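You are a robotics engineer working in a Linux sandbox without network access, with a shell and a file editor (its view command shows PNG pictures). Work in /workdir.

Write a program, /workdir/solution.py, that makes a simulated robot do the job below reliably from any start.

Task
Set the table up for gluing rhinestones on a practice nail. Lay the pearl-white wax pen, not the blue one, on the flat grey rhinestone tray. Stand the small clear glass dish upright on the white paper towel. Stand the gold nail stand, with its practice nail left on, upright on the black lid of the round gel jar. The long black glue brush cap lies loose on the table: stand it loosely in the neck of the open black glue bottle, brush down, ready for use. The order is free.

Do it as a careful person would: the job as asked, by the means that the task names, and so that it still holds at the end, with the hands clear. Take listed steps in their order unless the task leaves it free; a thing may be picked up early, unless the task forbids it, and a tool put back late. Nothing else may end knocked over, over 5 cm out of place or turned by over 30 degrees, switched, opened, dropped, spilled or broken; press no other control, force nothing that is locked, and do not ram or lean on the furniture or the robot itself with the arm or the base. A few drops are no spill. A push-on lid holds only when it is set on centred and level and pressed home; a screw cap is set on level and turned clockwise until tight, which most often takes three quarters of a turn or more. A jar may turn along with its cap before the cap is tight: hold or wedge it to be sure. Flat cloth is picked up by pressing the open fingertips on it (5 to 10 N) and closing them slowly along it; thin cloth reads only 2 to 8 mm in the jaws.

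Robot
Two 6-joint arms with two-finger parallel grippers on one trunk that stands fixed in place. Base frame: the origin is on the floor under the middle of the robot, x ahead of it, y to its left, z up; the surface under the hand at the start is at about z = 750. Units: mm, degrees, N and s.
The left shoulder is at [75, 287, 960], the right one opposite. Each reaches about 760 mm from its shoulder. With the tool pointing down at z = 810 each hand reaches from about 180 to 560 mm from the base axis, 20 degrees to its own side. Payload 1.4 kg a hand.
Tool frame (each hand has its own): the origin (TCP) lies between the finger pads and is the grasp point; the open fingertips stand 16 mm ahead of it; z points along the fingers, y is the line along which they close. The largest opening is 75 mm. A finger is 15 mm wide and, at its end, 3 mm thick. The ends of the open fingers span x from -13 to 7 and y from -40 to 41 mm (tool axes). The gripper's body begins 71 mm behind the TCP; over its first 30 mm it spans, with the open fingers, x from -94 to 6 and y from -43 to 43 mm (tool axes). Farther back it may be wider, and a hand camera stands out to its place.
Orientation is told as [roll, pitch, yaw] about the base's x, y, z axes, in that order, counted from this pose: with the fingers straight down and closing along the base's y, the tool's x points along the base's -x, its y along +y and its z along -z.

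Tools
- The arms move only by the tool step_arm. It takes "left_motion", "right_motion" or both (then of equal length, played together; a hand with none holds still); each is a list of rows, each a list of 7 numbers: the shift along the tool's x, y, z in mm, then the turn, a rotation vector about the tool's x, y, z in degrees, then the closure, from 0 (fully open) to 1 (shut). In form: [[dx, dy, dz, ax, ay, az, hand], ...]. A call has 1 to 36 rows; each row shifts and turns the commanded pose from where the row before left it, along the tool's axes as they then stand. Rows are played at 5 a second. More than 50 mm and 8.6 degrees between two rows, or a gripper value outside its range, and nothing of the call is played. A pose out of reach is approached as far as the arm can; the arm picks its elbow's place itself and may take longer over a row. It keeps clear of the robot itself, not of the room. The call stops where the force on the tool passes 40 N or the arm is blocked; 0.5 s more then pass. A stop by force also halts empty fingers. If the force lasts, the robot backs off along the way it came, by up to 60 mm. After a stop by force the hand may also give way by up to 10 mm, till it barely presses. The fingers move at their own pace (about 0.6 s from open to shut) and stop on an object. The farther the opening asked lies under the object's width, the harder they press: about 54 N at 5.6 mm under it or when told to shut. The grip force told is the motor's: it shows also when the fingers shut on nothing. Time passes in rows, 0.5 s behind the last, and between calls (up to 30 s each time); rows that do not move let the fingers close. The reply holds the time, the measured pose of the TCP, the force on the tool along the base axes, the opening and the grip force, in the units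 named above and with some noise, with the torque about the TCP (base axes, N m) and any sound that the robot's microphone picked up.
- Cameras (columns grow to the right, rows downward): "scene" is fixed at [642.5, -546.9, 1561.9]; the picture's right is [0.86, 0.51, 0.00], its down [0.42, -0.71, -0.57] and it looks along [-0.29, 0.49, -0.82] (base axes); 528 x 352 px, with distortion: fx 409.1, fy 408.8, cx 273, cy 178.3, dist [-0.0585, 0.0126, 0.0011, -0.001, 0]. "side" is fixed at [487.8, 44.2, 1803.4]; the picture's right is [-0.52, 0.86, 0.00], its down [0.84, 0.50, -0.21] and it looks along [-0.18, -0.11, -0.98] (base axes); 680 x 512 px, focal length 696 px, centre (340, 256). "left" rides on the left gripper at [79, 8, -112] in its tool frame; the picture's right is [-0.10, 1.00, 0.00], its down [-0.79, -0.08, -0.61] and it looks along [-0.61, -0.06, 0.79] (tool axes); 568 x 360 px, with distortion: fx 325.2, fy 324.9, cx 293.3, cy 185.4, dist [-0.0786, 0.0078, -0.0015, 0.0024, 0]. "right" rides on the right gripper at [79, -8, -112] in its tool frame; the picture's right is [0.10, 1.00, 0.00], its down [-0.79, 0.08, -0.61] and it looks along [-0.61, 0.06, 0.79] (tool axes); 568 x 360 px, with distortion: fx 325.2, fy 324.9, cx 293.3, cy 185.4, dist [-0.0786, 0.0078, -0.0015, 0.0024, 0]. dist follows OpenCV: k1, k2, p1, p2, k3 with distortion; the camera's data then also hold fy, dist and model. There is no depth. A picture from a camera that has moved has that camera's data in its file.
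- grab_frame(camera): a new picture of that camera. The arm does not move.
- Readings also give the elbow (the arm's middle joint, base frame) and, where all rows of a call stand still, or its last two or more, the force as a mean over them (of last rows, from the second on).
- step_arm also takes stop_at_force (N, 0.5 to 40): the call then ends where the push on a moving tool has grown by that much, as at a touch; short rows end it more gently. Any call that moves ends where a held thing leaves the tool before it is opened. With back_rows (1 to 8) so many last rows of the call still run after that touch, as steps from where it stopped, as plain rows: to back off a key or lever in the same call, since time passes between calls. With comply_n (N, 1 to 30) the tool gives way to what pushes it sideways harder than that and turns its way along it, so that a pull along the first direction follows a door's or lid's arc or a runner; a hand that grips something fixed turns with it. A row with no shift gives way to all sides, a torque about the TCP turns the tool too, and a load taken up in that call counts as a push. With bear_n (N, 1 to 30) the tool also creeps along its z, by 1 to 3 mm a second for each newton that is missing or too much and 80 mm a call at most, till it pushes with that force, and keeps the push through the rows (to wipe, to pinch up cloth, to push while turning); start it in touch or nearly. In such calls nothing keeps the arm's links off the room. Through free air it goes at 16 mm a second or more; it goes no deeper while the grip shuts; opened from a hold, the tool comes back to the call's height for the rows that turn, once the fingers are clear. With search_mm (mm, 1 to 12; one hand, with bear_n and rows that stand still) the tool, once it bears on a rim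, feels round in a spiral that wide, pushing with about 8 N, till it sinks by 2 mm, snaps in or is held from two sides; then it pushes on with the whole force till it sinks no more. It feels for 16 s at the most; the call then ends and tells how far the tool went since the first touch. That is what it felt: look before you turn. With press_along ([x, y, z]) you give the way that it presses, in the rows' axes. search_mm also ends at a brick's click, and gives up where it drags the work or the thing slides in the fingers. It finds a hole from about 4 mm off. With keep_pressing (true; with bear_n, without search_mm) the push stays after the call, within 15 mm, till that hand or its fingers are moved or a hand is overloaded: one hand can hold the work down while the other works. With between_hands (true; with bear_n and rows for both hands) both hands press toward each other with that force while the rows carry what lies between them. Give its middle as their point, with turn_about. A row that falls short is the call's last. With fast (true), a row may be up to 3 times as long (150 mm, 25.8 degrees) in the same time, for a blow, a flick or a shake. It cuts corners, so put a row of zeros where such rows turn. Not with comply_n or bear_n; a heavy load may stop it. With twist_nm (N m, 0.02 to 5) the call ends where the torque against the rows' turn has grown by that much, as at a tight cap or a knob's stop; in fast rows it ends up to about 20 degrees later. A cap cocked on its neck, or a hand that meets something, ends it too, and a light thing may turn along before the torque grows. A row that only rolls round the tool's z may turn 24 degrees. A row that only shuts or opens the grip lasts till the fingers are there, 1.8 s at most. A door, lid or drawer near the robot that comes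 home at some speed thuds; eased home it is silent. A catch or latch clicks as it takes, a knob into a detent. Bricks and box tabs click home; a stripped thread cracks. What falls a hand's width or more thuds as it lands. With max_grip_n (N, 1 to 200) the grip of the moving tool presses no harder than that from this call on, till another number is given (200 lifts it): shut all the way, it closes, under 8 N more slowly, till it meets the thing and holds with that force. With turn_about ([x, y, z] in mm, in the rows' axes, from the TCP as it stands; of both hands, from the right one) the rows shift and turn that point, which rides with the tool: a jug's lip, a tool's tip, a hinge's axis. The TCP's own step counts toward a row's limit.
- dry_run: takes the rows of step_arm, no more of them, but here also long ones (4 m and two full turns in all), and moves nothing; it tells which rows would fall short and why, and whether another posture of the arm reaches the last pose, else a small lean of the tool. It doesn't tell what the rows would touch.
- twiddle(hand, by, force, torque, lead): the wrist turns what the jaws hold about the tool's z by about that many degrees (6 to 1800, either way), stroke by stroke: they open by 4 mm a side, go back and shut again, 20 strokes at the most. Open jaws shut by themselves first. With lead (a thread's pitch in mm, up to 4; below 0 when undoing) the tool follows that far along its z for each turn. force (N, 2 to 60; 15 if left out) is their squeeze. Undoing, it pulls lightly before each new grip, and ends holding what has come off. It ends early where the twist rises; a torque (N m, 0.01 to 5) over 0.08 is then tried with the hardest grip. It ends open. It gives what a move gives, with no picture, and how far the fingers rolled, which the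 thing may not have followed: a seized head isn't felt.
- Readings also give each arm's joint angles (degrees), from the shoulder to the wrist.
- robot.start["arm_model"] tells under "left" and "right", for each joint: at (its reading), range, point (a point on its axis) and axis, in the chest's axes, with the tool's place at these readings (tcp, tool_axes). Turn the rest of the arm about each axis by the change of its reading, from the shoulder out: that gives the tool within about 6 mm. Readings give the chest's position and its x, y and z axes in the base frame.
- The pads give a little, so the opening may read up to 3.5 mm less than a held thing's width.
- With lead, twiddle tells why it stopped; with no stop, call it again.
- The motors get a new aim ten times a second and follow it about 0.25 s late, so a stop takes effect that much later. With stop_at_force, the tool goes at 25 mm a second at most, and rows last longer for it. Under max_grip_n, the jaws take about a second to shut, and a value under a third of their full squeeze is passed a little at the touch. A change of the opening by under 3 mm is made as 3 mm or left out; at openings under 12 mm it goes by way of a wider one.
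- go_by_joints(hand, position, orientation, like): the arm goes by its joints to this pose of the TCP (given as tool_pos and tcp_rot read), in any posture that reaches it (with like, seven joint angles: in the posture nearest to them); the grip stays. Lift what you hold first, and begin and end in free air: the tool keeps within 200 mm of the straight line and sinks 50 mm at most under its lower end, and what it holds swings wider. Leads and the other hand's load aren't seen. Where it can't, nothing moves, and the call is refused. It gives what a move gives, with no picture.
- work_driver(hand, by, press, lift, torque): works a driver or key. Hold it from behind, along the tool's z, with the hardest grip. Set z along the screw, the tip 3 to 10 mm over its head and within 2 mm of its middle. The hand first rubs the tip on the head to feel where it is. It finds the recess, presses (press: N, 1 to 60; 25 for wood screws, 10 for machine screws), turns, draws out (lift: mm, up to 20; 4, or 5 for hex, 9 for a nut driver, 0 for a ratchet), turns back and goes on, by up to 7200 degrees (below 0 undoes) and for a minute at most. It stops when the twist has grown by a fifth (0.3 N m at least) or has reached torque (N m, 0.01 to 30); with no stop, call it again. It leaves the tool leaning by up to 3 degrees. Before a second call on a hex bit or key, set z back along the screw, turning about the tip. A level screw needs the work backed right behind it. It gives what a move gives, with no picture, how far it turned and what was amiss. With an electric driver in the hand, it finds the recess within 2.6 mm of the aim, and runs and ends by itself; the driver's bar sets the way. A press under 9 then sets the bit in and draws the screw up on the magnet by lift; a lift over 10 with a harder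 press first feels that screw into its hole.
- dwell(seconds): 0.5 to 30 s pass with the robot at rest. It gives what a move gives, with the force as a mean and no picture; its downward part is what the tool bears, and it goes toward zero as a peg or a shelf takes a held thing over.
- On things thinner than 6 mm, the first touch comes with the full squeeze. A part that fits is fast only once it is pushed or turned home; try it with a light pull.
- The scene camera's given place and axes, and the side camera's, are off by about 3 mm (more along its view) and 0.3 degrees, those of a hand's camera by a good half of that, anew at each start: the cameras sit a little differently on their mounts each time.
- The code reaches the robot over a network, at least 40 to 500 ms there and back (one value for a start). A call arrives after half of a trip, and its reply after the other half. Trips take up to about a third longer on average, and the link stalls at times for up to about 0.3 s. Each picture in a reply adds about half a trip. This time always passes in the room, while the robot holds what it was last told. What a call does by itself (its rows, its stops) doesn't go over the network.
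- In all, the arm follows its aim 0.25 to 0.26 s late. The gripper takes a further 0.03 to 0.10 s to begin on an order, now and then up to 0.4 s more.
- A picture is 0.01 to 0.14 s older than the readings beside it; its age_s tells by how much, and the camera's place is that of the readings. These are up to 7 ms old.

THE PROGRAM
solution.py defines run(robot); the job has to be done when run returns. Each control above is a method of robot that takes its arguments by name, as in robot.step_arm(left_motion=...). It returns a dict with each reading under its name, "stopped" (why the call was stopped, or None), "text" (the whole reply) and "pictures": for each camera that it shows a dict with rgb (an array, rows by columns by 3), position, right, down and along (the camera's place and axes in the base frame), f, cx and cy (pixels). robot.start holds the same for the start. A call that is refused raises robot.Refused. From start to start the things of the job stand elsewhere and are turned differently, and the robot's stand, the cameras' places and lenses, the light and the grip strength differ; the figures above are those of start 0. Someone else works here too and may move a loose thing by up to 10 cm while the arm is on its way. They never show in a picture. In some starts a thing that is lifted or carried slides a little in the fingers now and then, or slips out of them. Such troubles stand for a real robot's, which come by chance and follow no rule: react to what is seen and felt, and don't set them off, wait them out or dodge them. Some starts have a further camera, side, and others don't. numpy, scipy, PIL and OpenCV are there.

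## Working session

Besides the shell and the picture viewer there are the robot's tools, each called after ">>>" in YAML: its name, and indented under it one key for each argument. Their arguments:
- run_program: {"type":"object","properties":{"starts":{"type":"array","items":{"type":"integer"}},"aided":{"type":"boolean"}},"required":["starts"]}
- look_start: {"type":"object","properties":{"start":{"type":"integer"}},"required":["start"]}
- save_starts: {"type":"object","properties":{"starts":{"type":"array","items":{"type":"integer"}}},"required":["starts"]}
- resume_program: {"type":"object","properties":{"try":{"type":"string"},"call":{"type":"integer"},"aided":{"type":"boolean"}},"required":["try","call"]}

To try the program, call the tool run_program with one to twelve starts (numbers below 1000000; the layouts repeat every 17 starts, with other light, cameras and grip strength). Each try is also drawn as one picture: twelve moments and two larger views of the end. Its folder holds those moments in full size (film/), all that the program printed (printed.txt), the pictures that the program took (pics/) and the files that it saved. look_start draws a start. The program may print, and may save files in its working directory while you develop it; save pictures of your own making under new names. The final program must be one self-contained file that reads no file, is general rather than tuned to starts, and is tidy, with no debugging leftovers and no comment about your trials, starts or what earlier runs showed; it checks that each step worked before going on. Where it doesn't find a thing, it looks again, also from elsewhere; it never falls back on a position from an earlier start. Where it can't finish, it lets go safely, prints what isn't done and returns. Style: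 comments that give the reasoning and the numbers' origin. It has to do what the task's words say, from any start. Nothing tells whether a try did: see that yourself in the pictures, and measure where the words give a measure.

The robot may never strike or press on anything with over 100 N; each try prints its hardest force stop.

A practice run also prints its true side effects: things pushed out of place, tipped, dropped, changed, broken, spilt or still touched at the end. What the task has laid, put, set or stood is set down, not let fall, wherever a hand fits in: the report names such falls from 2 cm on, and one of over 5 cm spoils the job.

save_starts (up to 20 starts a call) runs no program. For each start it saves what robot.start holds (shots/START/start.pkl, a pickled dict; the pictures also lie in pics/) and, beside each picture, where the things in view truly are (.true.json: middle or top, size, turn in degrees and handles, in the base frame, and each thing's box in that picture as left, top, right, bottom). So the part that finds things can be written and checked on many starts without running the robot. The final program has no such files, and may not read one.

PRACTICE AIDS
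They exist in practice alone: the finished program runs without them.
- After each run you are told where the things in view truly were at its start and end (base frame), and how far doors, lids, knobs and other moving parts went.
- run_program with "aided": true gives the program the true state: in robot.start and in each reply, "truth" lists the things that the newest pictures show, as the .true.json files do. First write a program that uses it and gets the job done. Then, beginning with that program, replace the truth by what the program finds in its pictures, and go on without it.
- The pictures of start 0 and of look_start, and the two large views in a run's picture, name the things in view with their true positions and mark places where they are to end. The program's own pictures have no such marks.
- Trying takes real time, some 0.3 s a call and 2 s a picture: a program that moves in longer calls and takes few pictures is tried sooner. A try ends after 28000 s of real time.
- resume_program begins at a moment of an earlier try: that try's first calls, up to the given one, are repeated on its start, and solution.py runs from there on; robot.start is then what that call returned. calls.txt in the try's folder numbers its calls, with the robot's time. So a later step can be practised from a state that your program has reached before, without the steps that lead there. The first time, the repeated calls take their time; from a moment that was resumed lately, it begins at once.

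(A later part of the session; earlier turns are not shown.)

```bash
cd /workdir; cat src/d_job.py
```

```text
# ---------------------------------------------------------------------------------------------
# The job.
# ---------------------------------------------------------------------------------------------

# Viewpoints for the left hand (x, y, z, heading, tilt, roll); the right hand's are their mirror
# images. They overlap widely and differ in every angle, which is what shows the arm's errors.
PARKED = (250, 330, 950, 10, 0, 0)
SURVEY = [PARKED, (235, 130, 940, 0, 0, 0), (340, 70, 920, -25, 3, 8), (440, 120, 915, -5, 14, 0),
          (420, 200, 900, -85, 5, -10), (370, 330, 930, -35, 0, 0), (450, 300, 920, 20, 10, -8),
          (370, 220, 920, 65, 0, 5), (330, 420, 920, 45, 5, 0)]

# What each thing is to rest on, and how high its origin then lies over the table.
PLACES = {"dish": ("towel", 1.5), "pen": ("tray", 13.0), "stand": ("jar", 45.0), "cap": ("bottle", 59.0)}

# How each is gripped: its width, the opening to come at it with, the height of the fingertips over
# its underside and their place along it. Only the dish is tall enough to be held without touching
# the table; the stand is held by its foot, since the nail would come off. The cap is held far up
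# its handle, which leaves the table clear for the fingers when it is turned.
GRIPS = {"pen": (10, 30, 0, 0), "dish": (42, 66, 10, 0), "stand": (32, 52, 0, 0), "cap": (18, 36, 0, 18)}
SQUEEZE = 20.0      # N: ample for things of a few grams, and it makes the jaws close slowly
HOVER = 26.0        # a load arrives this far over its place, in case it has slid down in the fingers
TRIES = 6           # of each step, before it is given up

# Points on the cap's axis: the tip of the brush, and the lower edge of the collar that fits over the neck.
BRUSH, COLLAR = np.array([-47.5, 0, 0]), np.array([-7.2, 0, 0])
NECK, SEAT = 56.2, 11.5     # heights of the bottle's rim, and of the brush's tip once the cap is home


def pinch(point, heading, tilt):
    """The tool pose with the middle of the finger pads over point and the fingertips level with it."""
    rot = attitude(heading, tilt)
    lowest = (FINGER[0] @ rot[2]).min()
    return pose(point - np.r_[(rot @ [1.5, 0, 14])[:2], lowest], rot)


# The cap's pose in the tool when it is picked up with the fingers slanting 30 degrees toward the
# brush. A quarter turn then stands it up with the hand still above it, clear of the table.
SLANTED = np.linalg.inv(pinch(np.array([6, 0, -8.5]), 0, -30))


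def upright(hold, heading, tip):
    """The tool pose that holds the cap upright with the tip of its brush there."""
    rot = attitude(heading, 60)
    across = np.cross(rot @ hold[:3, 0], UP)
    rot = turn(unit(across) * np.degrees(np.arctan2(np.linalg.norm(across), rot[2] @ hold[:3, 0]))) @ rot
    return pose(tip - rot @ apply(hold, BRUSH), rot)


def crowding(clearance):
    """The cost of coming this near to something: none with ample room, and steep under 10 mm."""
    return 40 / (clearance + 0.5) - 40 / (Room.AMPLE + 0.5)


class Job:
    def __init__(self, robot):
        self.robot = robot
        self.arms = [Arm(robot, side) for side in ("left", "right")]
        self.arms[1].other, self.arms[0].other = self.arms
        self.things = {thing.name: thing for thing in make_things()}
        self.table, self.edge, self.clutter = None, None, np.zeros((0, 3))
        self.undone, self.carried = list(PLACES), set()
        self.tried = []     # tool poses that have been tried; one that is wanted again has failed

    # ----- looking -----

    @staticmethod
    def viewpoint(arm, stance):
        x, y, z, heading, tilt, roll = np.multiply(stance, [1, arm.outward, 1, arm.outward, 1, arm.outward])
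        return pose([x, y, z], attitude(heading, tilt, roll))

    def survey(self):
        """Calibrate both arms against the table's grain and picture all of the work area."""
        self.table = TableMap({arm.side: arm.chain for arm in self.arms})
        for arm in self.arms:
            # A short first step keeps the two pictures alike however far the wrist is off.
            self.table.add(arm.view())
            arm.move(nudged(arm.here, np.array([-20, 45 * arm.outward, -35, 0, 0, 0])), rest=4)
            self.table.add(arm.view())
            arm.move(self.viewpoint(arm, PARKED))
        for arm in self.arms:
            for stance in SURVEY:
                arm.move(self.viewpoint(arm, stance), rest=4)
                self.table.add(arm.view())
            arm.move(self.viewpoint(arm, PARKED))
        self.table.finish()
        self.take_stock(self.table.views)

    def look_around(self, count):
        """Picture the work area anew, each time from somewhat other places, and high enough for the standing cap."""
        offset, views = np.r_[20 * level(100 * count) + 20 * UP, 10 * (-1) ** count, 0, 0], []
        for arm in self.arms:
            for stance in SURVEY:
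                arm.move(self.viewpoint(arm, stance + offset))
                views.append(self.look(arm))
            arm.move(self.viewpoint(arm, PARKED))
        self.take_stock(views)

    def take_stock(self, views):
        """Find the things, what else stands about, and which steps are still to do."""
        self.undone, taken = [], []
        for name in ("bottle", "jar", "towel", "tray"):     # the bottle could pass for the jar, the towel for the tray
            support = self.things[name]
            support.find(views, taken)
            taken += [support.place] if support.seen else []
        for name, (onto, _) in PLACES.items():
            thing = self.things[name]
            if not (name in self.carried and self.things[onto].seen and self.in_place(thing, views)):
                self.undone.append(name)
                thing.find(views, taken)
        self.edge = self.edge or near_edge(views)
        self.clutter = clutter(views, [thing for thing in self.things.values() if thing.seen], self.edge)
        note("stock", self.undone, {n: t.place.round().tolist() for n, t in self.things.items() if t.seen})

    def in_place(self, thing, views):
        """Whether the views show the thing the right way up on the middle of its support."""
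        onto, height = PLACES[thing.name]
        support = self.things[onto]
        rot = turn([0, -90, 0] if thing.name == "cap" else [0, 0, bearing(thing.pose[:3, 0])])
        expected = pose(support.place + height * UP, rot)
        if thing.name == "dish":        # glass on white: 3 or more, against 1 for the bare towel
            found, quality, limit = expected, thing.ripple(views, expected, support), 1.8
        elif thing.name == "cap":       # black on black, and it may lean: 0.3 or more, against 0
            views = [view.without(support.pose, support.shape) for view in thing.best_views(views, expected)]
            nudge, quality = thing.align([(view, expected) for view in views], np.diag([2, 2, 2, 5, 5, 0])[:5])
            found, limit = nudged(expected, nudge), 0.15
        else:                           # about 0.6, against under 0.1 for the bare support
            (found, quality), limit = thing.fit(views, expected), 0.25
        note("in place", thing.name, gap(found, expected), quality)
        if quality > limit:
            thing.pose, thing.seen = found, True
        return quality > limit

    def look(self, arm):
        """A new picture, located on the table; the arm's true pose follows from it."""
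        arm.play([], 2)
        view = arm.view()
        if self.table.locate(view):
            arm.drift = gap(view.tool, arm.chain.true(view.q))
        view.pose = arm.here @ arm.mount
        snap(view)
        return view

    @staticmethod
    def confirm(view, thing):
        """Refine a thing's pose in a close picture, and make sure that it is still there."""
        if not thing.confirm([view], thing.pose):
            raise Setback(f"the {thing.name} is no longer where it was")

    # ----- moving -----

    def room(self, *left_out, extra=np.zeros((0, 3))):
        things = [thing for thing in self.things.values() if thing.pose is not None and thing not in left_out]
        return Room(np.concatenate([self.clutter, extra] + [apply(thing.pose, thing.skin) for thing in things]))

    def go(self, arm, goal):
        """Go to goal over what lies between. A load stays as low as it can, so that a slip is harmless."""
        room = self.room(arm.load, arm.other.load, extra=apply(arm.other.here, arm.other.hand))
        tips = arm.fingers(arm.width)
        if arm.load:        # it may slide down in the fingers on the way
            load = apply(arm.hold, arm.load.skin)
            tips = np.r_[tips, load, load - 12 * arm.here[2, :3]]
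        margin, step = (10, 10) if arm.load else (22, 25)
        way = [arm.here] + arm.way(arm.here, goal, 15)
        # At either end the hand may be nearer than the margin to something that it stands beside.
        ends = [room.clearance(m, tips) - 1 for m in (way[0], way[-1])]
        heights = []
        for m in way:
            near = [np.linalg.norm(gap(m, end) * [1, 1, 0, 3, 3, 3]) for end in (way[0], way[-1])]
            needed = min(margin, *(max(end, 2) + 0.3 * distance for end, distance in zip(ends, near)))
            m = raised(m, max(0, TABLE + 8 - apply(m, tips)[:, 2].min()))
            while room.clearance(m, tips) < needed:
                m = raised(m, 6)
            heights.append(m[2, 3])
        heights = np.maximum.reduce([np.r_[heights[1:], 0], heights, np.r_[0, heights[:-1]]])
        heights = np.minimum(np.maximum.accumulate(heights), np.maximum.accumulate(heights[::-1])[::-1])
        way = [raised(m, height - m[2, 3]) for m, height in zip(way, heights)]
        arm.move(way[0], step=step, rest=1)
        arm.move(*way[1:], step=step, rest=1)
        arm.move(goal, step=step)

    def park(self, arm):
        self.go(arm, self.viewpoint(arm, PARKED))
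        arm.grip(Arm.WIDEST)

    # ----- picking up and setting down -----

    def ranked(self, arm, room, tips, options, ceiling, back=75, spare=0.5):
        """Of (cost, tool pose, ...) options, those in reach, cheapest first.

        A twisted wrist, little room and earlier failures there all add to the cost.
        """
        queue = []
        for index, (cost, tool, *_) in enumerate(options):
            twist = abs(wrap(angles_of(tool[:3, :3])[0] - bearing(tool[:3, 3] - arm.chain.points[0])))
            if twist < 112:
                heapq.heappush(queue, (cost + (twist / 90) ** 2, False, index))
        while queue and queue[0][0] < ceiling:      # the slow checks are made only when an option is next
            cost, weighed, index = heapq.heappop(queue)
            tool = options[index][1]
            if not weighed:
                clearance = min(room.clearance(m, tips) for m in (tool, backed(tool, min(back, 30))))
                failures = sum(np.linalg.norm(gap(tool, old)) < 12 for old in self.tried)
                heapq.heappush(queue, (cost + crowding(clearance) + 4 * failures ** 2, True, index))
            # With the elbow nearly straight, the joints' friction makes fine motions erratic.
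            elif (arm.reaches(tool, spare, 55) and arm.reaches(raised(tool, 45), spare)
                  and arm.reaches(backed(tool, back), spare)):
                yield cost, *options[index][1:]

    def plan(self, thing, goals, support):
        """The arm, the grasp and the best of the (cost, pose) goals for carrying a thing level."""
        _, opening, lift, along = GRIPS[thing.name]
        # A long thing may also be taken off its best place, where something else is in the way there.
        points = [(abs(off) / 6, apply(thing.pose, [along + off, 0, lift - thing.rest]))
                  for off in ((0, -12, 12, 24) if thing.period else (0,))]
        headings = bearing(thing.pose[:3, 0]) + np.arange(0, 360, 180 if thing.period else 15)
        rooms, plans = (self.room(thing), self.room(thing, support)), []
        for arm in self.arms:
            for tilt in (0, 8, 16, 24, 32, -12):
                fingers = arm.fingers(opening)
                # Tilted fingers meet a thin foot only with their lower corner, which lies 3 mm back.
                grasps = [(cost + abs(tilt) / 12, pinch(point + 2 * np.sign(tilt) * level(heading), heading, tilt))
                          for cost, point in points for heading in headings]
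                for cost, grasp in islice(self.ranked(arm, rooms[0], fingers, grasps, 15), 1):
                    places = [(cost + extra, goal @ np.linalg.inv(thing.pose) @ grasp, goal) for extra, goal in goals]
                    plans += [(total, arm, grasp, goal)
                              for total, _, goal in islice(self.ranked(arm, rooms[1], fingers, places, 50), 1)]
        if not plans:
            raise Setback(f"no hand can take the {thing.name} to its place")
        note("plan", thing.name, *[(p[0], p[1].side, angles_of(p[2][:3, :3])) for p in [min(plans, key=lambda plan: plan[0])]])
        return min(plans, key=lambda plan: plan[0])[1:]

    def pick(self, arm, thing, grasp):
        """Come down on a thing, looking at it twice on the way, and grip it."""
        width, opening, lift, _ = GRIPS[thing.name]
        self.tried.append(grasp)
        grasp = np.linalg.inv(thing.pose) @ grasp
        arm.grip(opening)
        self.go(arm, backed(thing.pose @ grasp, 75))
        self.confirm(self.look(arm), thing)
        arm.move(backed(thing.pose @ grasp, 28), step=10)
        self.confirm(self.look(arm), thing)
        arm.move(raised(thing.pose @ grasp, 9), step=6)
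        height = arm.land(thing.pose @ grasp, depth=1 if lift else 6)
        note("landed", height, gap(arm.here, thing.pose @ grasp))
        if height > 6.5:
            raise Setback(f"the fingers came down on something beside the {thing.name}")
        arm.grip(opening)
        self.confirm(self.look(arm), thing)
        arm.grip(0, max_grip_n=SQUEEZE)
        arm.play([], 4)
        note("width", arm.width)
        if not width - 5 < arm.width < width + 3:
            raise Setback(f"the jaws read {arm.width:.0f} mm on the {thing.name}")
        # The jaws have centred it, and they may have squeezed a round thing a little along them as well.
        measured = not thing.period and thing.confirm([self.look(arm)], thing.pose)
        arm.load, arm.hold = thing, np.linalg.inv(arm.here) @ thing.pose
        arm.hold[1, 3] *= measured
        self.carried.add(thing.name)
        self.tried.pop()

    def let_go(self, arm, distance=75):
        """Open the jaws, at first only a little so that nothing is flicked, and draw back."""
        thing, arm.load = arm.load, None
        arm.grip(min(arm.width + 4, Arm.WIDEST))
        if thing:
            thing.pose = arm.here @ arm.hold
        arm.grip(min(arm.width + 20, Arm.WIDEST))
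        arm.move(backed(arm.here, distance), step=7)

    def carry(self, thing, goals, support=None):
        """Take a thing to the best of some (cost, pose) goals, on a support or on the table."""
        arm, grasp, goal = self.plan(thing, goals, support)
        self.pick(arm, thing, grasp)
        self.go(arm, raised(goal @ np.linalg.inv(arm.hold), HOVER))
        view = self.look(arm)
        if support:
            before = support.place
            self.confirm(view.without(arm.here @ arm.hold, [thing.points], 4), support)
            goal = pose(goal[:3, 3] + support.place - before, goal[:3, :3])
        height = arm.land(goal @ np.linalg.inv(arm.hold), arm.hold[:3, 3], 7)
        note("set down", height, gap(arm.here @ arm.hold, goal))
        if support and height <= -7:
            raise Setback(f"the {thing.name} didn't come to rest on the {support.name}")
        self.let_go(arm)
        thing.pose = pose(np.r_[thing.place[:2], goal[2, 3]], goal[:3, :3])
        return arm

    def transfer(self, thing, support):
        """Put a thing on the middle of its support; a long one best lies along it, with room for its ends."""
        goals, room = [], self.room(thing, support)
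        for yaw in range(0, 360, 15):
            goal = support.pose @ pose(PLACES[thing.name][1] * UP, turn([0, 0, yaw]))
            cost = (wrap(yaw, 180) / 20) ** 2 + min(crowding(room.distance(apply(goal, thing.skin))) / 2, 5)
            goals.append((cost if thing.period else 0, goal))
        self.park(self.carry(thing, goals, support))

    # ----- the brush cap -----

    def lookouts(self, holder, heading):
        """Poses, the best first, from which the other hand's camera sees the neck past the holder at that heading."""
        arm, cap, bottle = holder.other, self.things["cap"], self.things["bottle"]
        hands = [apply(upright(SLANTED, heading, bottle.place + tip * UP), holder.hand) for tip in (SEAT, 35, NECK + 8)]
        neck, sight, options = bottle.place + NECK * UP, self.room(cap, bottle, extra=hands[-1]), []
        for turned, tilt, distance in product(range(-45, 46, 15), (20, 30, 40), (230, 250, 275, 300)):
            rot = attitude(heading + 110 * holder.outward + turned, tilt)       # from the side and a little ahead
            eye = neck - distance * rot @ unit(np.array([-0.48, 0, 0.88]))      # so that it shows past the fingertips
            if sight.distance(np.linspace(neck, eye, 40)) > 6:
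                options.append((distance / 60 + (turned / 25) ** 2, pose(eye - rot @ arm.mount[:3, 3], rot)))
        return self.ranked(arm, self.room(cap, extra=np.concatenate(hands)), arm.fingers(Arm.WIDEST), options, 14, 0)

    def seat(self, arm):
        """The best way for the arm to stand the cap in the bottle: its cost, its heading and the other hand's pose."""
        cap, bottle = self.things["cap"], self.things["bottle"]
        seats = []
        for heading in range(-120, 121, 15):
            tool = upright(SLANTED, heading, bottle.place + SEAT * UP)
            elbow = arm.chain.solve(tool, arm.guess(tool))[0][2]    # tightly folded, it moves erratically
            seats.append((max(0, elbow - 132) / 6, tool, heading))
        for cost, _, heading in self.ranked(arm, self.room(cap, bottle), arm.fingers(GRIPS["cap"][1]), seats, 12, 45):
            for _, lookout in self.lookouts(arm, heading):
                return cost, heading, lookout
        return np.inf, None, None

    def slanted(self, lyings, spare=0.5):
        """The best few (cost, arm, pose) of the (cost, pose) ways for the cap to lie, for a slanted grasp."""
        cap, found = self.things["cap"], []
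        for arm in self.arms:
            tips = np.r_[arm.fingers(GRIPS["cap"][1]), apply(SLANTED, cap.skin)]
            base = self.seat(arm)[0]
            grasps = [(base + cost, m @ np.linalg.inv(SLANTED), m) for cost, m in lyings]
            ranked = self.ranked(arm, self.room(cap), tips, grasps, 20, spare=spare)
            found += [(cost, arm, m) for cost, _, m in islice(ranked, 6)]
        return sorted(found, key=lambda option: option[0])

    def lyings(self):
        """Ways for the cap to lie on free spots of the table; the less it is moved, the cheaper."""
        cap, room = self.things["cap"], self.room(self.things["cap"])
        spots = [spot for spot in box(np.arange(self.edge + 55, 520, 25), range(-250, 251, 25), [cap.place[2]])
                 if room.distance(spot[None]) > 25]

        def handy(spot, yaw):       # the wrist's limit, fitted to the kinematics: the farther out, the more across
            offsets = [(spot - arm.chain.points[0])[:2] for arm in self.arms]
            return any(np.linalg.norm(d) < min(270 + wrap(yaw - bearing(d)) ** 2 / 42, 470) for d in offsets)

        return [(np.linalg.norm(spot - cap.place) / 100 + abs(wrap(yaw - bearing(cap.pose[:3, 0]))) / 120,
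                 cap.resting(*spot[:2], yaw)) for spot in spots for yaw in range(-140, 141, 10) if handy(spot, yaw)]

    def check_hold(self, arm):
        """Find where the cap now sits between the fingers, in the hand's own picture, and return that."""
        cap, bottle = self.things["cap"], self.things["bottle"]
        view, at, side = arm.view(), arm.here @ arm.hold, arm.here[:3, 1]
        freedom = np.c_[[2 * side, 2 * np.cross(side, UP), 5 * UP], np.zeros((3, 3))]
        nudge, quality = cap.align([(view.without(bottle.pose, bottle.shape), at)], freedom)
        note("hold", nudge, quality)
        if quality < 0.15:
            raise Setback("the cap doesn't show between the fingers as it should")
        arm.hold = np.linalg.inv(arm.here) @ nudged(at, nudge)
        snap(view)
        return view

    def spot_bottle(self, view):
        """The bottle's pose as it shows in a view; it may lean, since the cap can tip it."""
        bottle = self.things["bottle"]
        ray = unit(bottle.place + NECK * UP - view.eye)
        across = unit(np.cross(ray, UP))
        shifts = np.c_[[2.5 * across, 2 * np.cross(across, ray), 3 * ray], np.zeros((3, 3))]
        nudge, quality = bottle.align([(view, bottle.pose)], np.r_[shifts, [np.r_[0, 0, 0, 2 * np.cross(UP, across)]]])
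        note("  bottle", nudge, quality)
        if quality < 0.1:
            raise Setback("the bottle doesn't show where it stood")
        return nudged(bottle.pose, nudge)

    def check_swing(self, arm, profile):
        """Find the held cap in a view from the side, searching widely: it can swing between the fingers."""
        cap, bottle = self.things["cap"], self.things["bottle"]
        tool, at, side = arm.here, arm.here @ arm.hold, arm.here[:3, 1]
        freedom = np.array([np.r_[5 * np.cross(side, UP), 0, 0, 0], np.r_[3 * UP, 0, 0, 0], np.r_[0, 0, 0, 8 * side]])
        for _ in range(2):      # the second time, the fingers are left out where they really are
            view = profile.without(tool, finger_pieces(arm.width) + [RAIL], 2).without(bottle.pose, bottle.shape, 2)
            nudge, quality = cap.align([(view, at)], freedom)
            note("swing", nudge, quality)
            nudge[2] = 0        # the hand's own picture tells the height better
            tool, at = pose(tool[:3, 3] + nudge[:3], tool[:3, :3]), nudged(at, nudge)
        if quality < 0.25:      # the right place gives 0.32 to 0.6
            raise Setback("the other hand doesn't see the brush")
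        arm.drift[:3] += gap(tool, arm.here)[:3]
        arm.hold = np.linalg.inv(tool) @ at

    def gauge(self, arm):
        """Measure the held cap against the bottle, from the side by the other hand and from the front."""
        cap, bottle, profile = self.things["cap"], self.things["bottle"], arm.other.view()
        if apply(arm.here @ arm.hold, COLLAR)[2] > TABLE + NECK + 18:       # enough of the stem shows
            self.check_swing(arm, profile)
        views = [profile.without(arm.here, finger_pieces(arm.width) + [RAIL], 2), self.check_hold(arm)]
        snap(views[0])
        at, side = arm.here @ arm.hold, arm.here[:3, 1]
        spotted = [self.spot_bottle(view.without(at, cap.shape[:4], 2)) for view in views]
        # The other hand stands still, so its camera tells where the bottle has been pushed to.
        ray = spotted[0][:3, 3] - views[0].eye
        bottle.pose = bottle.resting(*(views[0].eye + ray * (TABLE - views[0].eye[2]) / ray[2])[:2], 0)
        neck, sightings = bottle.place + NECK * UP, []
        for view, seen in zip(views, spotted):
            # A camera's own error shifts the neck and the cap alike, so the neck tells what it is.
            ray, shift = unit(neck - view.eye), apply(seen, NECK * UP) - neck
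            shift -= ray * (ray @ shift)
            sightings.append((view.without(seen, bottle.shape, 2), nudged(at, np.r_[shift, 0, 0, 0])))
        freedom = np.r_[2.5 * np.eye(6)[:3], [np.r_[0, 0, 0, 2 * side], np.r_[0, 0, 0, 0.5 * np.cross(side, UP)]]]
        nudge, quality = cap.align(sightings, freedom)
        if quality < 0.2:
            raise Setback("the cap doesn't show over the bottle")
        note("gauge", nudge, quality, "bottle", bottle.place)
        # Close to the neck the collar is black on black, and the readings tell its height better.
        nudge[2] *= apply(at, COLLAR)[2] > neck[2] + 5
        arm.drift[:3] += nudge[:3]
        arm.hold = np.linalg.inv(arm.here) @ nudged(at, nudge)

    def at_depth(self, arm, heading, point, depth):
        """The goal that has a point of the cap's axis so deep in the neck, and that point of the tool."""
        tip = self.things["bottle"].place + (NECK - depth + BRUSH[0] - point[0]) * UP
        return upright(arm.hold, heading, tip), apply(arm.hold, point)

    def pass_rim(self, arm, heading, point, play):
        """Bring a point of the cap's axis down past the rim of the neck. Tells whether that worked.

        Each small motion scatters by more than the play, and the bottle tips rather than guiding
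        the cap in. So the cap hovers and is measured after every motion, and it goes down only
        from where it happens to be right. If it keeps meeting the rim even so, the measurement
        is biased, and the aim moves outward along a sunflower spiral, which covers the ground evenly.
        """
        bottle = self.things["bottle"]
        touches, stood = 0, bottle.place
        for _ in range(130):
            self.gauge(arm)
            if np.linalg.norm(bottle.place - stood) > 12:       # the cap is pushing it along
                break
            goal, pivot = self.at_depth(arm, heading, point, 0)
            goal[:3, 3] += 0.35 * np.sqrt(max(touches - 2, 0)) * level(137.5 * touches)
            miss = arm.miss(goal, pivot)
            note("   rim", miss)
            if np.linalg.norm(miss[:2]) > play or miss[2] < -4.5:
                arm.shift(np.r_[miss[:2], miss[2] + 2.5 * play, miss[3:]] * Arm.GAIN, pivot)
            elif arm.land(raised(goal, -3), pivot, 0) < 1:
                return True
            else:
                touches += 1
                arm.shift(arm.miss(raised(goal, 2.5), pivot) * [0.6, 0.6, 1, 0, 0, 0], pivot)
        return False

    def insert(self, arm, heading):
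        """Feed the brush through the neck and bring the cap's collar down over it."""
        try:
            if not self.pass_rim(arm, heading, BRUSH, 0.9):
                raise Setback("the brush doesn't go into the neck")
            arm.land(*self.at_depth(arm, heading, COLLAR, -24), 0)
            self.gauge(arm)
            miss = arm.miss(*self.at_depth(arm, heading, COLLAR - [24, 0, 0], 0))
            note("inside", miss)
            # Inside the neck the stem is up to 2.5 mm off its middle, outside it 7 mm; on the rim it is 16 mm short.
            if np.linalg.norm(miss[:2]) > 5 or miss[2] < -8:
                raise Setback("the brush isn't in the neck")
        except Setback:
            if not arm.empty:       # draw the brush straight out, or it would drag the bottle along
                arm.move(raised(arm.here, TABLE + NECK + 15 - apply(arm.here @ arm.hold, BRUSH)[2]), step=4)
            raise
        # From here on the neck holds the brush, so whatever goes wrong, the cap is best left in it.
        with suppress(Setback):
            arm.land(*self.at_depth(arm, heading, COLLAR, -11), 0)
            if self.pass_rim(arm, heading, COLLAR, 0.5):
                note("seated")
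                return
        with suppress(Setback):
            arm.land(*self.at_depth(arm, heading, COLLAR, 3), 0)

    def stand_cap(self, cap, bottle):
        """Stand the cap in the bottle, while the other hand watches."""
        if not self.slanted([(0, cap.pose)]):
            # The wrist can only stand it up from certain directions, so it is first laid in one of them.
            arm = self.carry(cap, [(cost, lying) for cost, _, lying in self.slanted(self.lyings(), 4)])
            self.confirm(self.look(arm), cap)
            self.park(arm)
        options = self.slanted([(0, cap.pose)])
        if not options:
            raise Setback("the cap doesn't lie so that a hand can stand it up")
        arm = options[0][1]
        _, heading, lookout = self.seat(arm)
        note("holder", arm.side, heading)
        note("lookout", angles_of(lookout[:3, :3]))
        self.pick(arm, cap, cap.pose @ np.linalg.inv(SLANTED))
        self.go(arm, upright(arm.hold, heading, bottle.place + (NECK + 16) * UP - 45 * level(heading)))
        self.check_hold(arm)
        self.go(arm.other, lookout)
        self.confirm(self.look(arm.other), bottle)
        arm.move(upright(arm.hold, heading, bottle.place + (NECK + 14) * UP), step=8)
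        arm.move(upright(arm.hold, heading, bottle.place + (NECK + 7) * UP), step=4)
        self.tried.append(upright(SLANTED, heading, bottle.place + SEAT * UP))
        self.insert(arm, heading)
        self.let_go(arm, 45)
        self.park(arm)
        self.park(arm.other)

    # ----- the whole -----

    def do(self, name):
        """Do one step of the job."""
        thing, support = self.things[name], self.things[PLACES[name][0]]
        for needed in (thing, support):
            if not needed.seen:
                raise Setback(f"the {needed.name} is nowhere to be seen")
        (self.stand_cap if name == "cap" else self.transfer)(thing, support)

    def free_hands(self):
        """After a setback: put a load back where it was taken, or else down where it is, and park."""
        for arm in sorted(self.arms, key=lambda arm: arm.load is not None):
            if arm.load and not arm.empty:
                with suppress(Setback):
                    self.go(arm, raised(arm.load.pose @ np.linalg.inv(arm.hold), HOVER))
                with suppress(Setback):
                    arm.land(raised(arm.here, arm.load.place[2] - (arm.here @ arm.hold)[2, 3]), arm.hold[:3, 3])
            with suppress(Setback):
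                if arm.opening < Arm.WIDEST:
                    self.let_go(arm)
            with suppress(Setback):
                self.park(arm)
```

```bash
cd /workdir; cat src/c_arm.py src/e_run.py
```

```text
# ---------------------------------------------------------------------------------------------
# Moving one arm. Goals are true poses; the commands are the readings that go with them.
# ---------------------------------------------------------------------------------------------

class Setback(Exception):
    """A step didn't go as planned; the message tells what was seen or felt."""


def camera_pose(picture):
    axes = np.transpose([picture["right"], picture["down"], picture["along"]])
    return pose(picture["position"], Rotation.from_matrix(axes).as_matrix())


class Arm:
    WIDEST = 75.0                                       # largest opening of the gripper
    TRUNK = skin([RAIL] + HOUSING, 7.0)
    FINGER = skin(FINGER, 4.0)
    SLACK = np.array([0.1, 0.7, 0.25, 0.2, 0.1, 0.25])  # how far each joint trails its command, measured
    GAIN = np.array([0.6, 0.6, 0.7, 0.3, 0.3, 0.3])     # share of a miss that one correction takes up

    def __init__(self, robot, side):
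        self.robot, self.side, self.outward = robot, side, 1 if side == "left" else -1
        self.chain = Chain(robot.start, side)
        self.q, self.opening, self.drift = self.chain.home, self.WIDEST, np.zeros(6)
        self.load = self.hold = None        # the thing in the hand, and its pose in the tool's frame
        self.other = None                   # the other arm, whose readings come with each reply
        self.take(robot.start)
        self.aim = self.q                   # the joint angles that are commanded
        self.sag = np.zeros(6)              # the part of each joint's lag that is the same both ways
        self.mount = np.linalg.inv(self.chain.read(self.q)) @ camera_pose(robot.start["pictures"][side])

    def take(self, reply):
        rot = Rotation.from_euler("xyz", reply[self.side + "_tcp_rot"], degrees=True).as_matrix() @ DOWN
        near = np.array(reply[self.side + "_joint angles"])[JOINTS]
        self.q = self.chain.solve(pose(reply[self.side + "_tool_pos"], rot), near, self.chain.read, False)[0]
        self.width = reply[self.side + "_width"]

    def true(self, q):
        return nudged(self.chain.true(q), self.drift)

    @property
    def here(self):
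        return self.true(self.q)

    @property
    def empty(self):
        return self.width < 4       # the thinnest load, the pen, reads 9 mm

    def fingers(self, opening):
        return np.concatenate([(self.FINGER + [0, opening / 2, 0]) * [1, side, 1] for side in (-1, 1)])

    @property
    def hand(self):
        return np.r_[self.TRUNK, self.fingers(self.width)]

    def view(self):
        picture = self.robot.grab_frame(camera=self.side)["pictures"][self.side]
        return View(picture, self.side, self.q, self.width, self.mount, self.here)

    def stance(self, m):
        """A pose as position, heading, tilt and roll, the heading within half a turn of the arm's."""
        heading, tilt, roll = angles_of(m[:3, :3])
        azimuth = bearing(m[:3, 3] - self.chain.points[0])
        return np.r_[m[:3, 3], azimuth + wrap(heading - azimuth), tilt, roll]

    def guess(self, goal):
        """Joint angles near enough to the goal for the solver to start from."""
        azimuth = bearing(goal[:3, 3] - self.chain.points[0])
        twist = wrap(angles_of(goal[:3, :3])[0] - azimuth)
        return np.array([self.outward * -azimuth, 20, 95, 50, 90, self.outward * twist])

    def reaches(self, goal, spare, elbow=0):
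        """Whether the arm reaches goal with so many degrees to spare in each joint, and the elbow so bent.

        The stops act on the true angles and the robot's own check on the read ones, so both are tried.
        """
        low, high = self.chain.low + spare, self.chain.high - spare
        solutions = (self.chain.solve(goal, self.guess(goal), model) for model in (self.chain.read, self.chain.true))
        return all(miss < 0.5 and q[2] > elbow and np.all((low <= q) & (q <= high)) for q, miss in solutions)

    def way(self, start, goal, step):
        """Evenly spaced poses from start (left out) to goal, a step or a fifth of it in degrees apart."""
        a, b = self.stance(start), self.stance(goal)
        count = int(max(np.linalg.norm((b - a)[:3]) / step, np.abs(b - a)[3:].sum() / (step / 5))) + 1
        return [pose(s[:3], attitude(*s[3:])) for s in np.linspace(a, b, count + 1)[1:]]

    def play(self, aims, rest=2, **options):
        """Command these joint angles row by row, then rest for so many rows."""
        rows, sent = [], self.aim
        aims = aims + [aims[-1] if aims else self.aim] * rest
        for aim in aims:
            step = np.linalg.inv(self.chain.read(self.aim)) @ self.chain.read(aim)
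            rows.append([*map(float, np.r_[step[:3, 3], turn_of(step[:3, :3])]), 1 - self.opening / self.WIDEST])
            self.aim = aim
        for first in range(0, len(rows), 36):
            try:
                reply = self.robot.step_arm(**{self.side + "_motion": rows[first:first + 36]}, **options)
            except self.robot.Refused as refusal:
                self.aim = sent
                raise Setback(f"a motion of the {self.side} arm was refused: {refusal}") from None
            sent = aims[min(first + 36, len(aims)) - 1]
            self.take(reply)
            self.other.take(reply)
            if reply["stopped"] or "out of reach" in reply["text"]:
                self.aim = self.q
                raise Setback(f"the {self.side} arm was stopped: {reply['stopped'] or 'out of reach'}")
            if self.load and self.empty:
                self.aim = sent
                raise Setback(f"the {self.load.name} has slipped out of the fingers")

    def move(self, *goals, step=32.0, rest=2):
        """Go through the goals in straight lines, or as near to them as the arm reaches.

        Each joint's command is given the lead that overcomes its friction, built up quickly where
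        the joint turns round. The lead is capped, so a blocked hand presses with a few newtons only.
        """
        aims, start, q = [], self.q, self.q
        lead = np.clip(self.aim - self.q - self.sag, -self.SLACK - 0.9, self.SLACK + 0.9)
        for goal in goals:
            end = self.chain.read(self.chain.solve(goal, self.guess(goal), self.true)[0])
            for m in self.way(self.chain.read(q), end, step):
                change = self.chain.solve(m, q, self.chain.read)[0] - q
                lead = lead + change * np.clip((self.SLACK - np.sign(change) * lead) / (abs(change) + 1e-9), -0.2, 2)
                q = q + change
                aims.append(q + lead + self.sag)
        self.play(aims, rest)
        # A joint that has slid up to the end of the move shows its true lag.
        slid = (np.sign(change) * (self.q - start) > 0.12) & (rest > 1)
        lag = self.aim - self.q - np.sign(change) * self.SLACK
        self.sag = np.clip(self.sag + 0.3 * slid * (lag - self.sag), -1.5, 1.5)

    def shift(self, delta, point=(0, 0, 0)):
        """Nudge the hand; it turns about that point of the tool."""
        pivot = pose(point, np.eye(3))
        self.move(nudged(self.here @ pivot, np.array(delta, float)) @ np.linalg.inv(pivot), step=2.6)

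    def miss(self, goal, point=(0, 0, 0)):
        pivot = pose(point, np.eye(3))
        return gap(goal @ pivot, self.here @ pivot)

    def land(self, goal, point=(0, 0, 0), depth=6.0):
        """Sink toward goal until the hand or its load rests on something; tell how far above goal.

        The force reading is too rough for a touch, but the joints give 2 mm for each newton: the
        hand rests where three steps of 2.5 mm have hardly moved it.
        """
        heights = [np.inf] * 3 + [-self.miss(goal, point)[2]]
        while heights[-4] - heights[-1] > 1.5 and heights[-1] > -depth:
            step = self.miss(goal, point) * self.GAIN
            step[2] = -2.5
            self.shift(step, point)
            heights.append(-self.miss(goal, point)[2])
            note("   land", heights[-1], self.miss(goal, point))
        return heights[-1]

    def grip(self, opening, **options):
        """Work the jaws. That shakes the joints loose, so first drop the lead, or the hand would jump."""
        self.play([self.q], 1)
        self.opening = opening
        self.play([], 3, **options)


# ---------------------------------------------------------------------------------------------
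# Keeping clear of what stands on the table.
# ---------------------------------------------------------------------------------------------

def near_edge(views):
    """The x of the table's edge toward the robot: from there on, a third of each row is wood."""
    wood = sum(view.flatten(view.wood().astype(np.float32), 4.0) > 0.9 for view in views)
    return AREA[0, 0] + 4.0 * np.argmax((wood > 2).mean(1) > 0.3)


def clutter(views, things, edge):
    """Points that fill whatever else stands on the table: the space that no view sees wood through."""
    pitch, masks = 4.0, []
    for view in views:
        known = view.clear
        for thing in things:
            known = known & (cv2.dilate(thing.outline(view, thing.pose), np.ones((9, 9))) == 0)
        masks.append(np.where(known, view.wood() & (likeness(view, "wood") > 0.5), np.nan).astype(np.float32))
    levels, standing, top = np.arange(2, 90, 6), True, 0
    for height in levels:
        flat = np.array([view.flatten(mask, pitch, TABLE + height, np.nan) for view, mask in zip(views, masks)])
        wood, seen = (flat > 0.9).sum(0), np.isfinite(flat).sum(0)
        solid = (wood <= seen / 8) & (seen > 1)
        solid[:int((edge + 16 - AREA[0, 0]) / pitch)] = False
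        standing &= solid       # higher up, what stands on nothing is only space that no view saw
        top = np.where(standing | (solid & (height < 30)), height, top)
    # Specks, and blots that only hug one of the things, are deep shadows.
    count, blots = cv2.connectedComponents(np.uint8(top > 0))
    outlines = cKDTree(np.concatenate([apply(thing.pose, thing.skin)[:, :2] for thing in things] + [[[0, 0]]]))
    apart = outlines.query(AREA[0] + pitch * np.dstack(np.indices(top.shape)))[0] > 14
    top[np.bincount(blots[apart], minlength=count)[blots] < 4] = 0
    # The polish bottles' copper caps pass for wood, so all that is 32 mm high may be as tall as they are.
    top[cv2.dilate(np.uint8(top >= 32), np.ones((2, 2))) > 0] = levels[-1]
    cells = np.argwhere(top[..., None] >= levels)
    return np.c_[AREA[0] + pitch * cells[:, :2], TABLE + levels[cells[:, 2]]]


class Room:
    """Tells how far a hand stays from the obstacles."""

    AMPLE = 30.0    # more room than this makes no difference
    # The front of the robot's own stand as dry_run reveals it, and 15 mm for the readings' error.
    STAND = skin([box((120, 180), (-248, 248), (TABLE, 861))], 8.0)

    def __init__(self, points):
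        points = np.r_[points, self.STAND]
        self.tree, self.top = cKDTree(points), points[:, 2].max()

    def distance(self, points):
        points = points[points[:, 2] < self.top + self.AMPLE]
        return self.tree.query(points, distance_upper_bound=self.AMPLE)[0].min(initial=self.AMPLE)

    def clearance(self, tool, tips):
        """The room round the hand; tips are the points of its fingers and its load, which may touch the table."""
        trunk = apply(tool, Arm.TRUNK)
        return min(self.distance(np.r_[trunk, apply(tool, tips)]), trunk[:, 2].min() - TABLE)


def run(robot):
    """Look over the table, do one open step, and so on; each look checks all the steps before it."""
    job, tries = Job(robot), dict.fromkeys(PLACES, 0)
    for count in range(len(PLACES) * TRIES + 3):
        try:
            if job.edge is None:
                job.survey()
            else:
                job.look_around(count)
            # A step that has failed twice waits, so that the others get their turn.
            steps = sorted((name for name in job.undone if tries[name] < TRIES), key=lambda name: tries[name] // 2)
            if not steps:
                break
            tries[steps[0]] += 1
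            job.do(steps[0])
        except Setback as setback:
            print(f"Setback: {setback}.")
            job.free_hands()
    for name, (support, _) in PLACES.items():
        if name in job.undone:
            print(f"Not done: the {name} isn't seen on the {support}.")
        else:
            print(f"Done: the {name} is on the {support}.")
```

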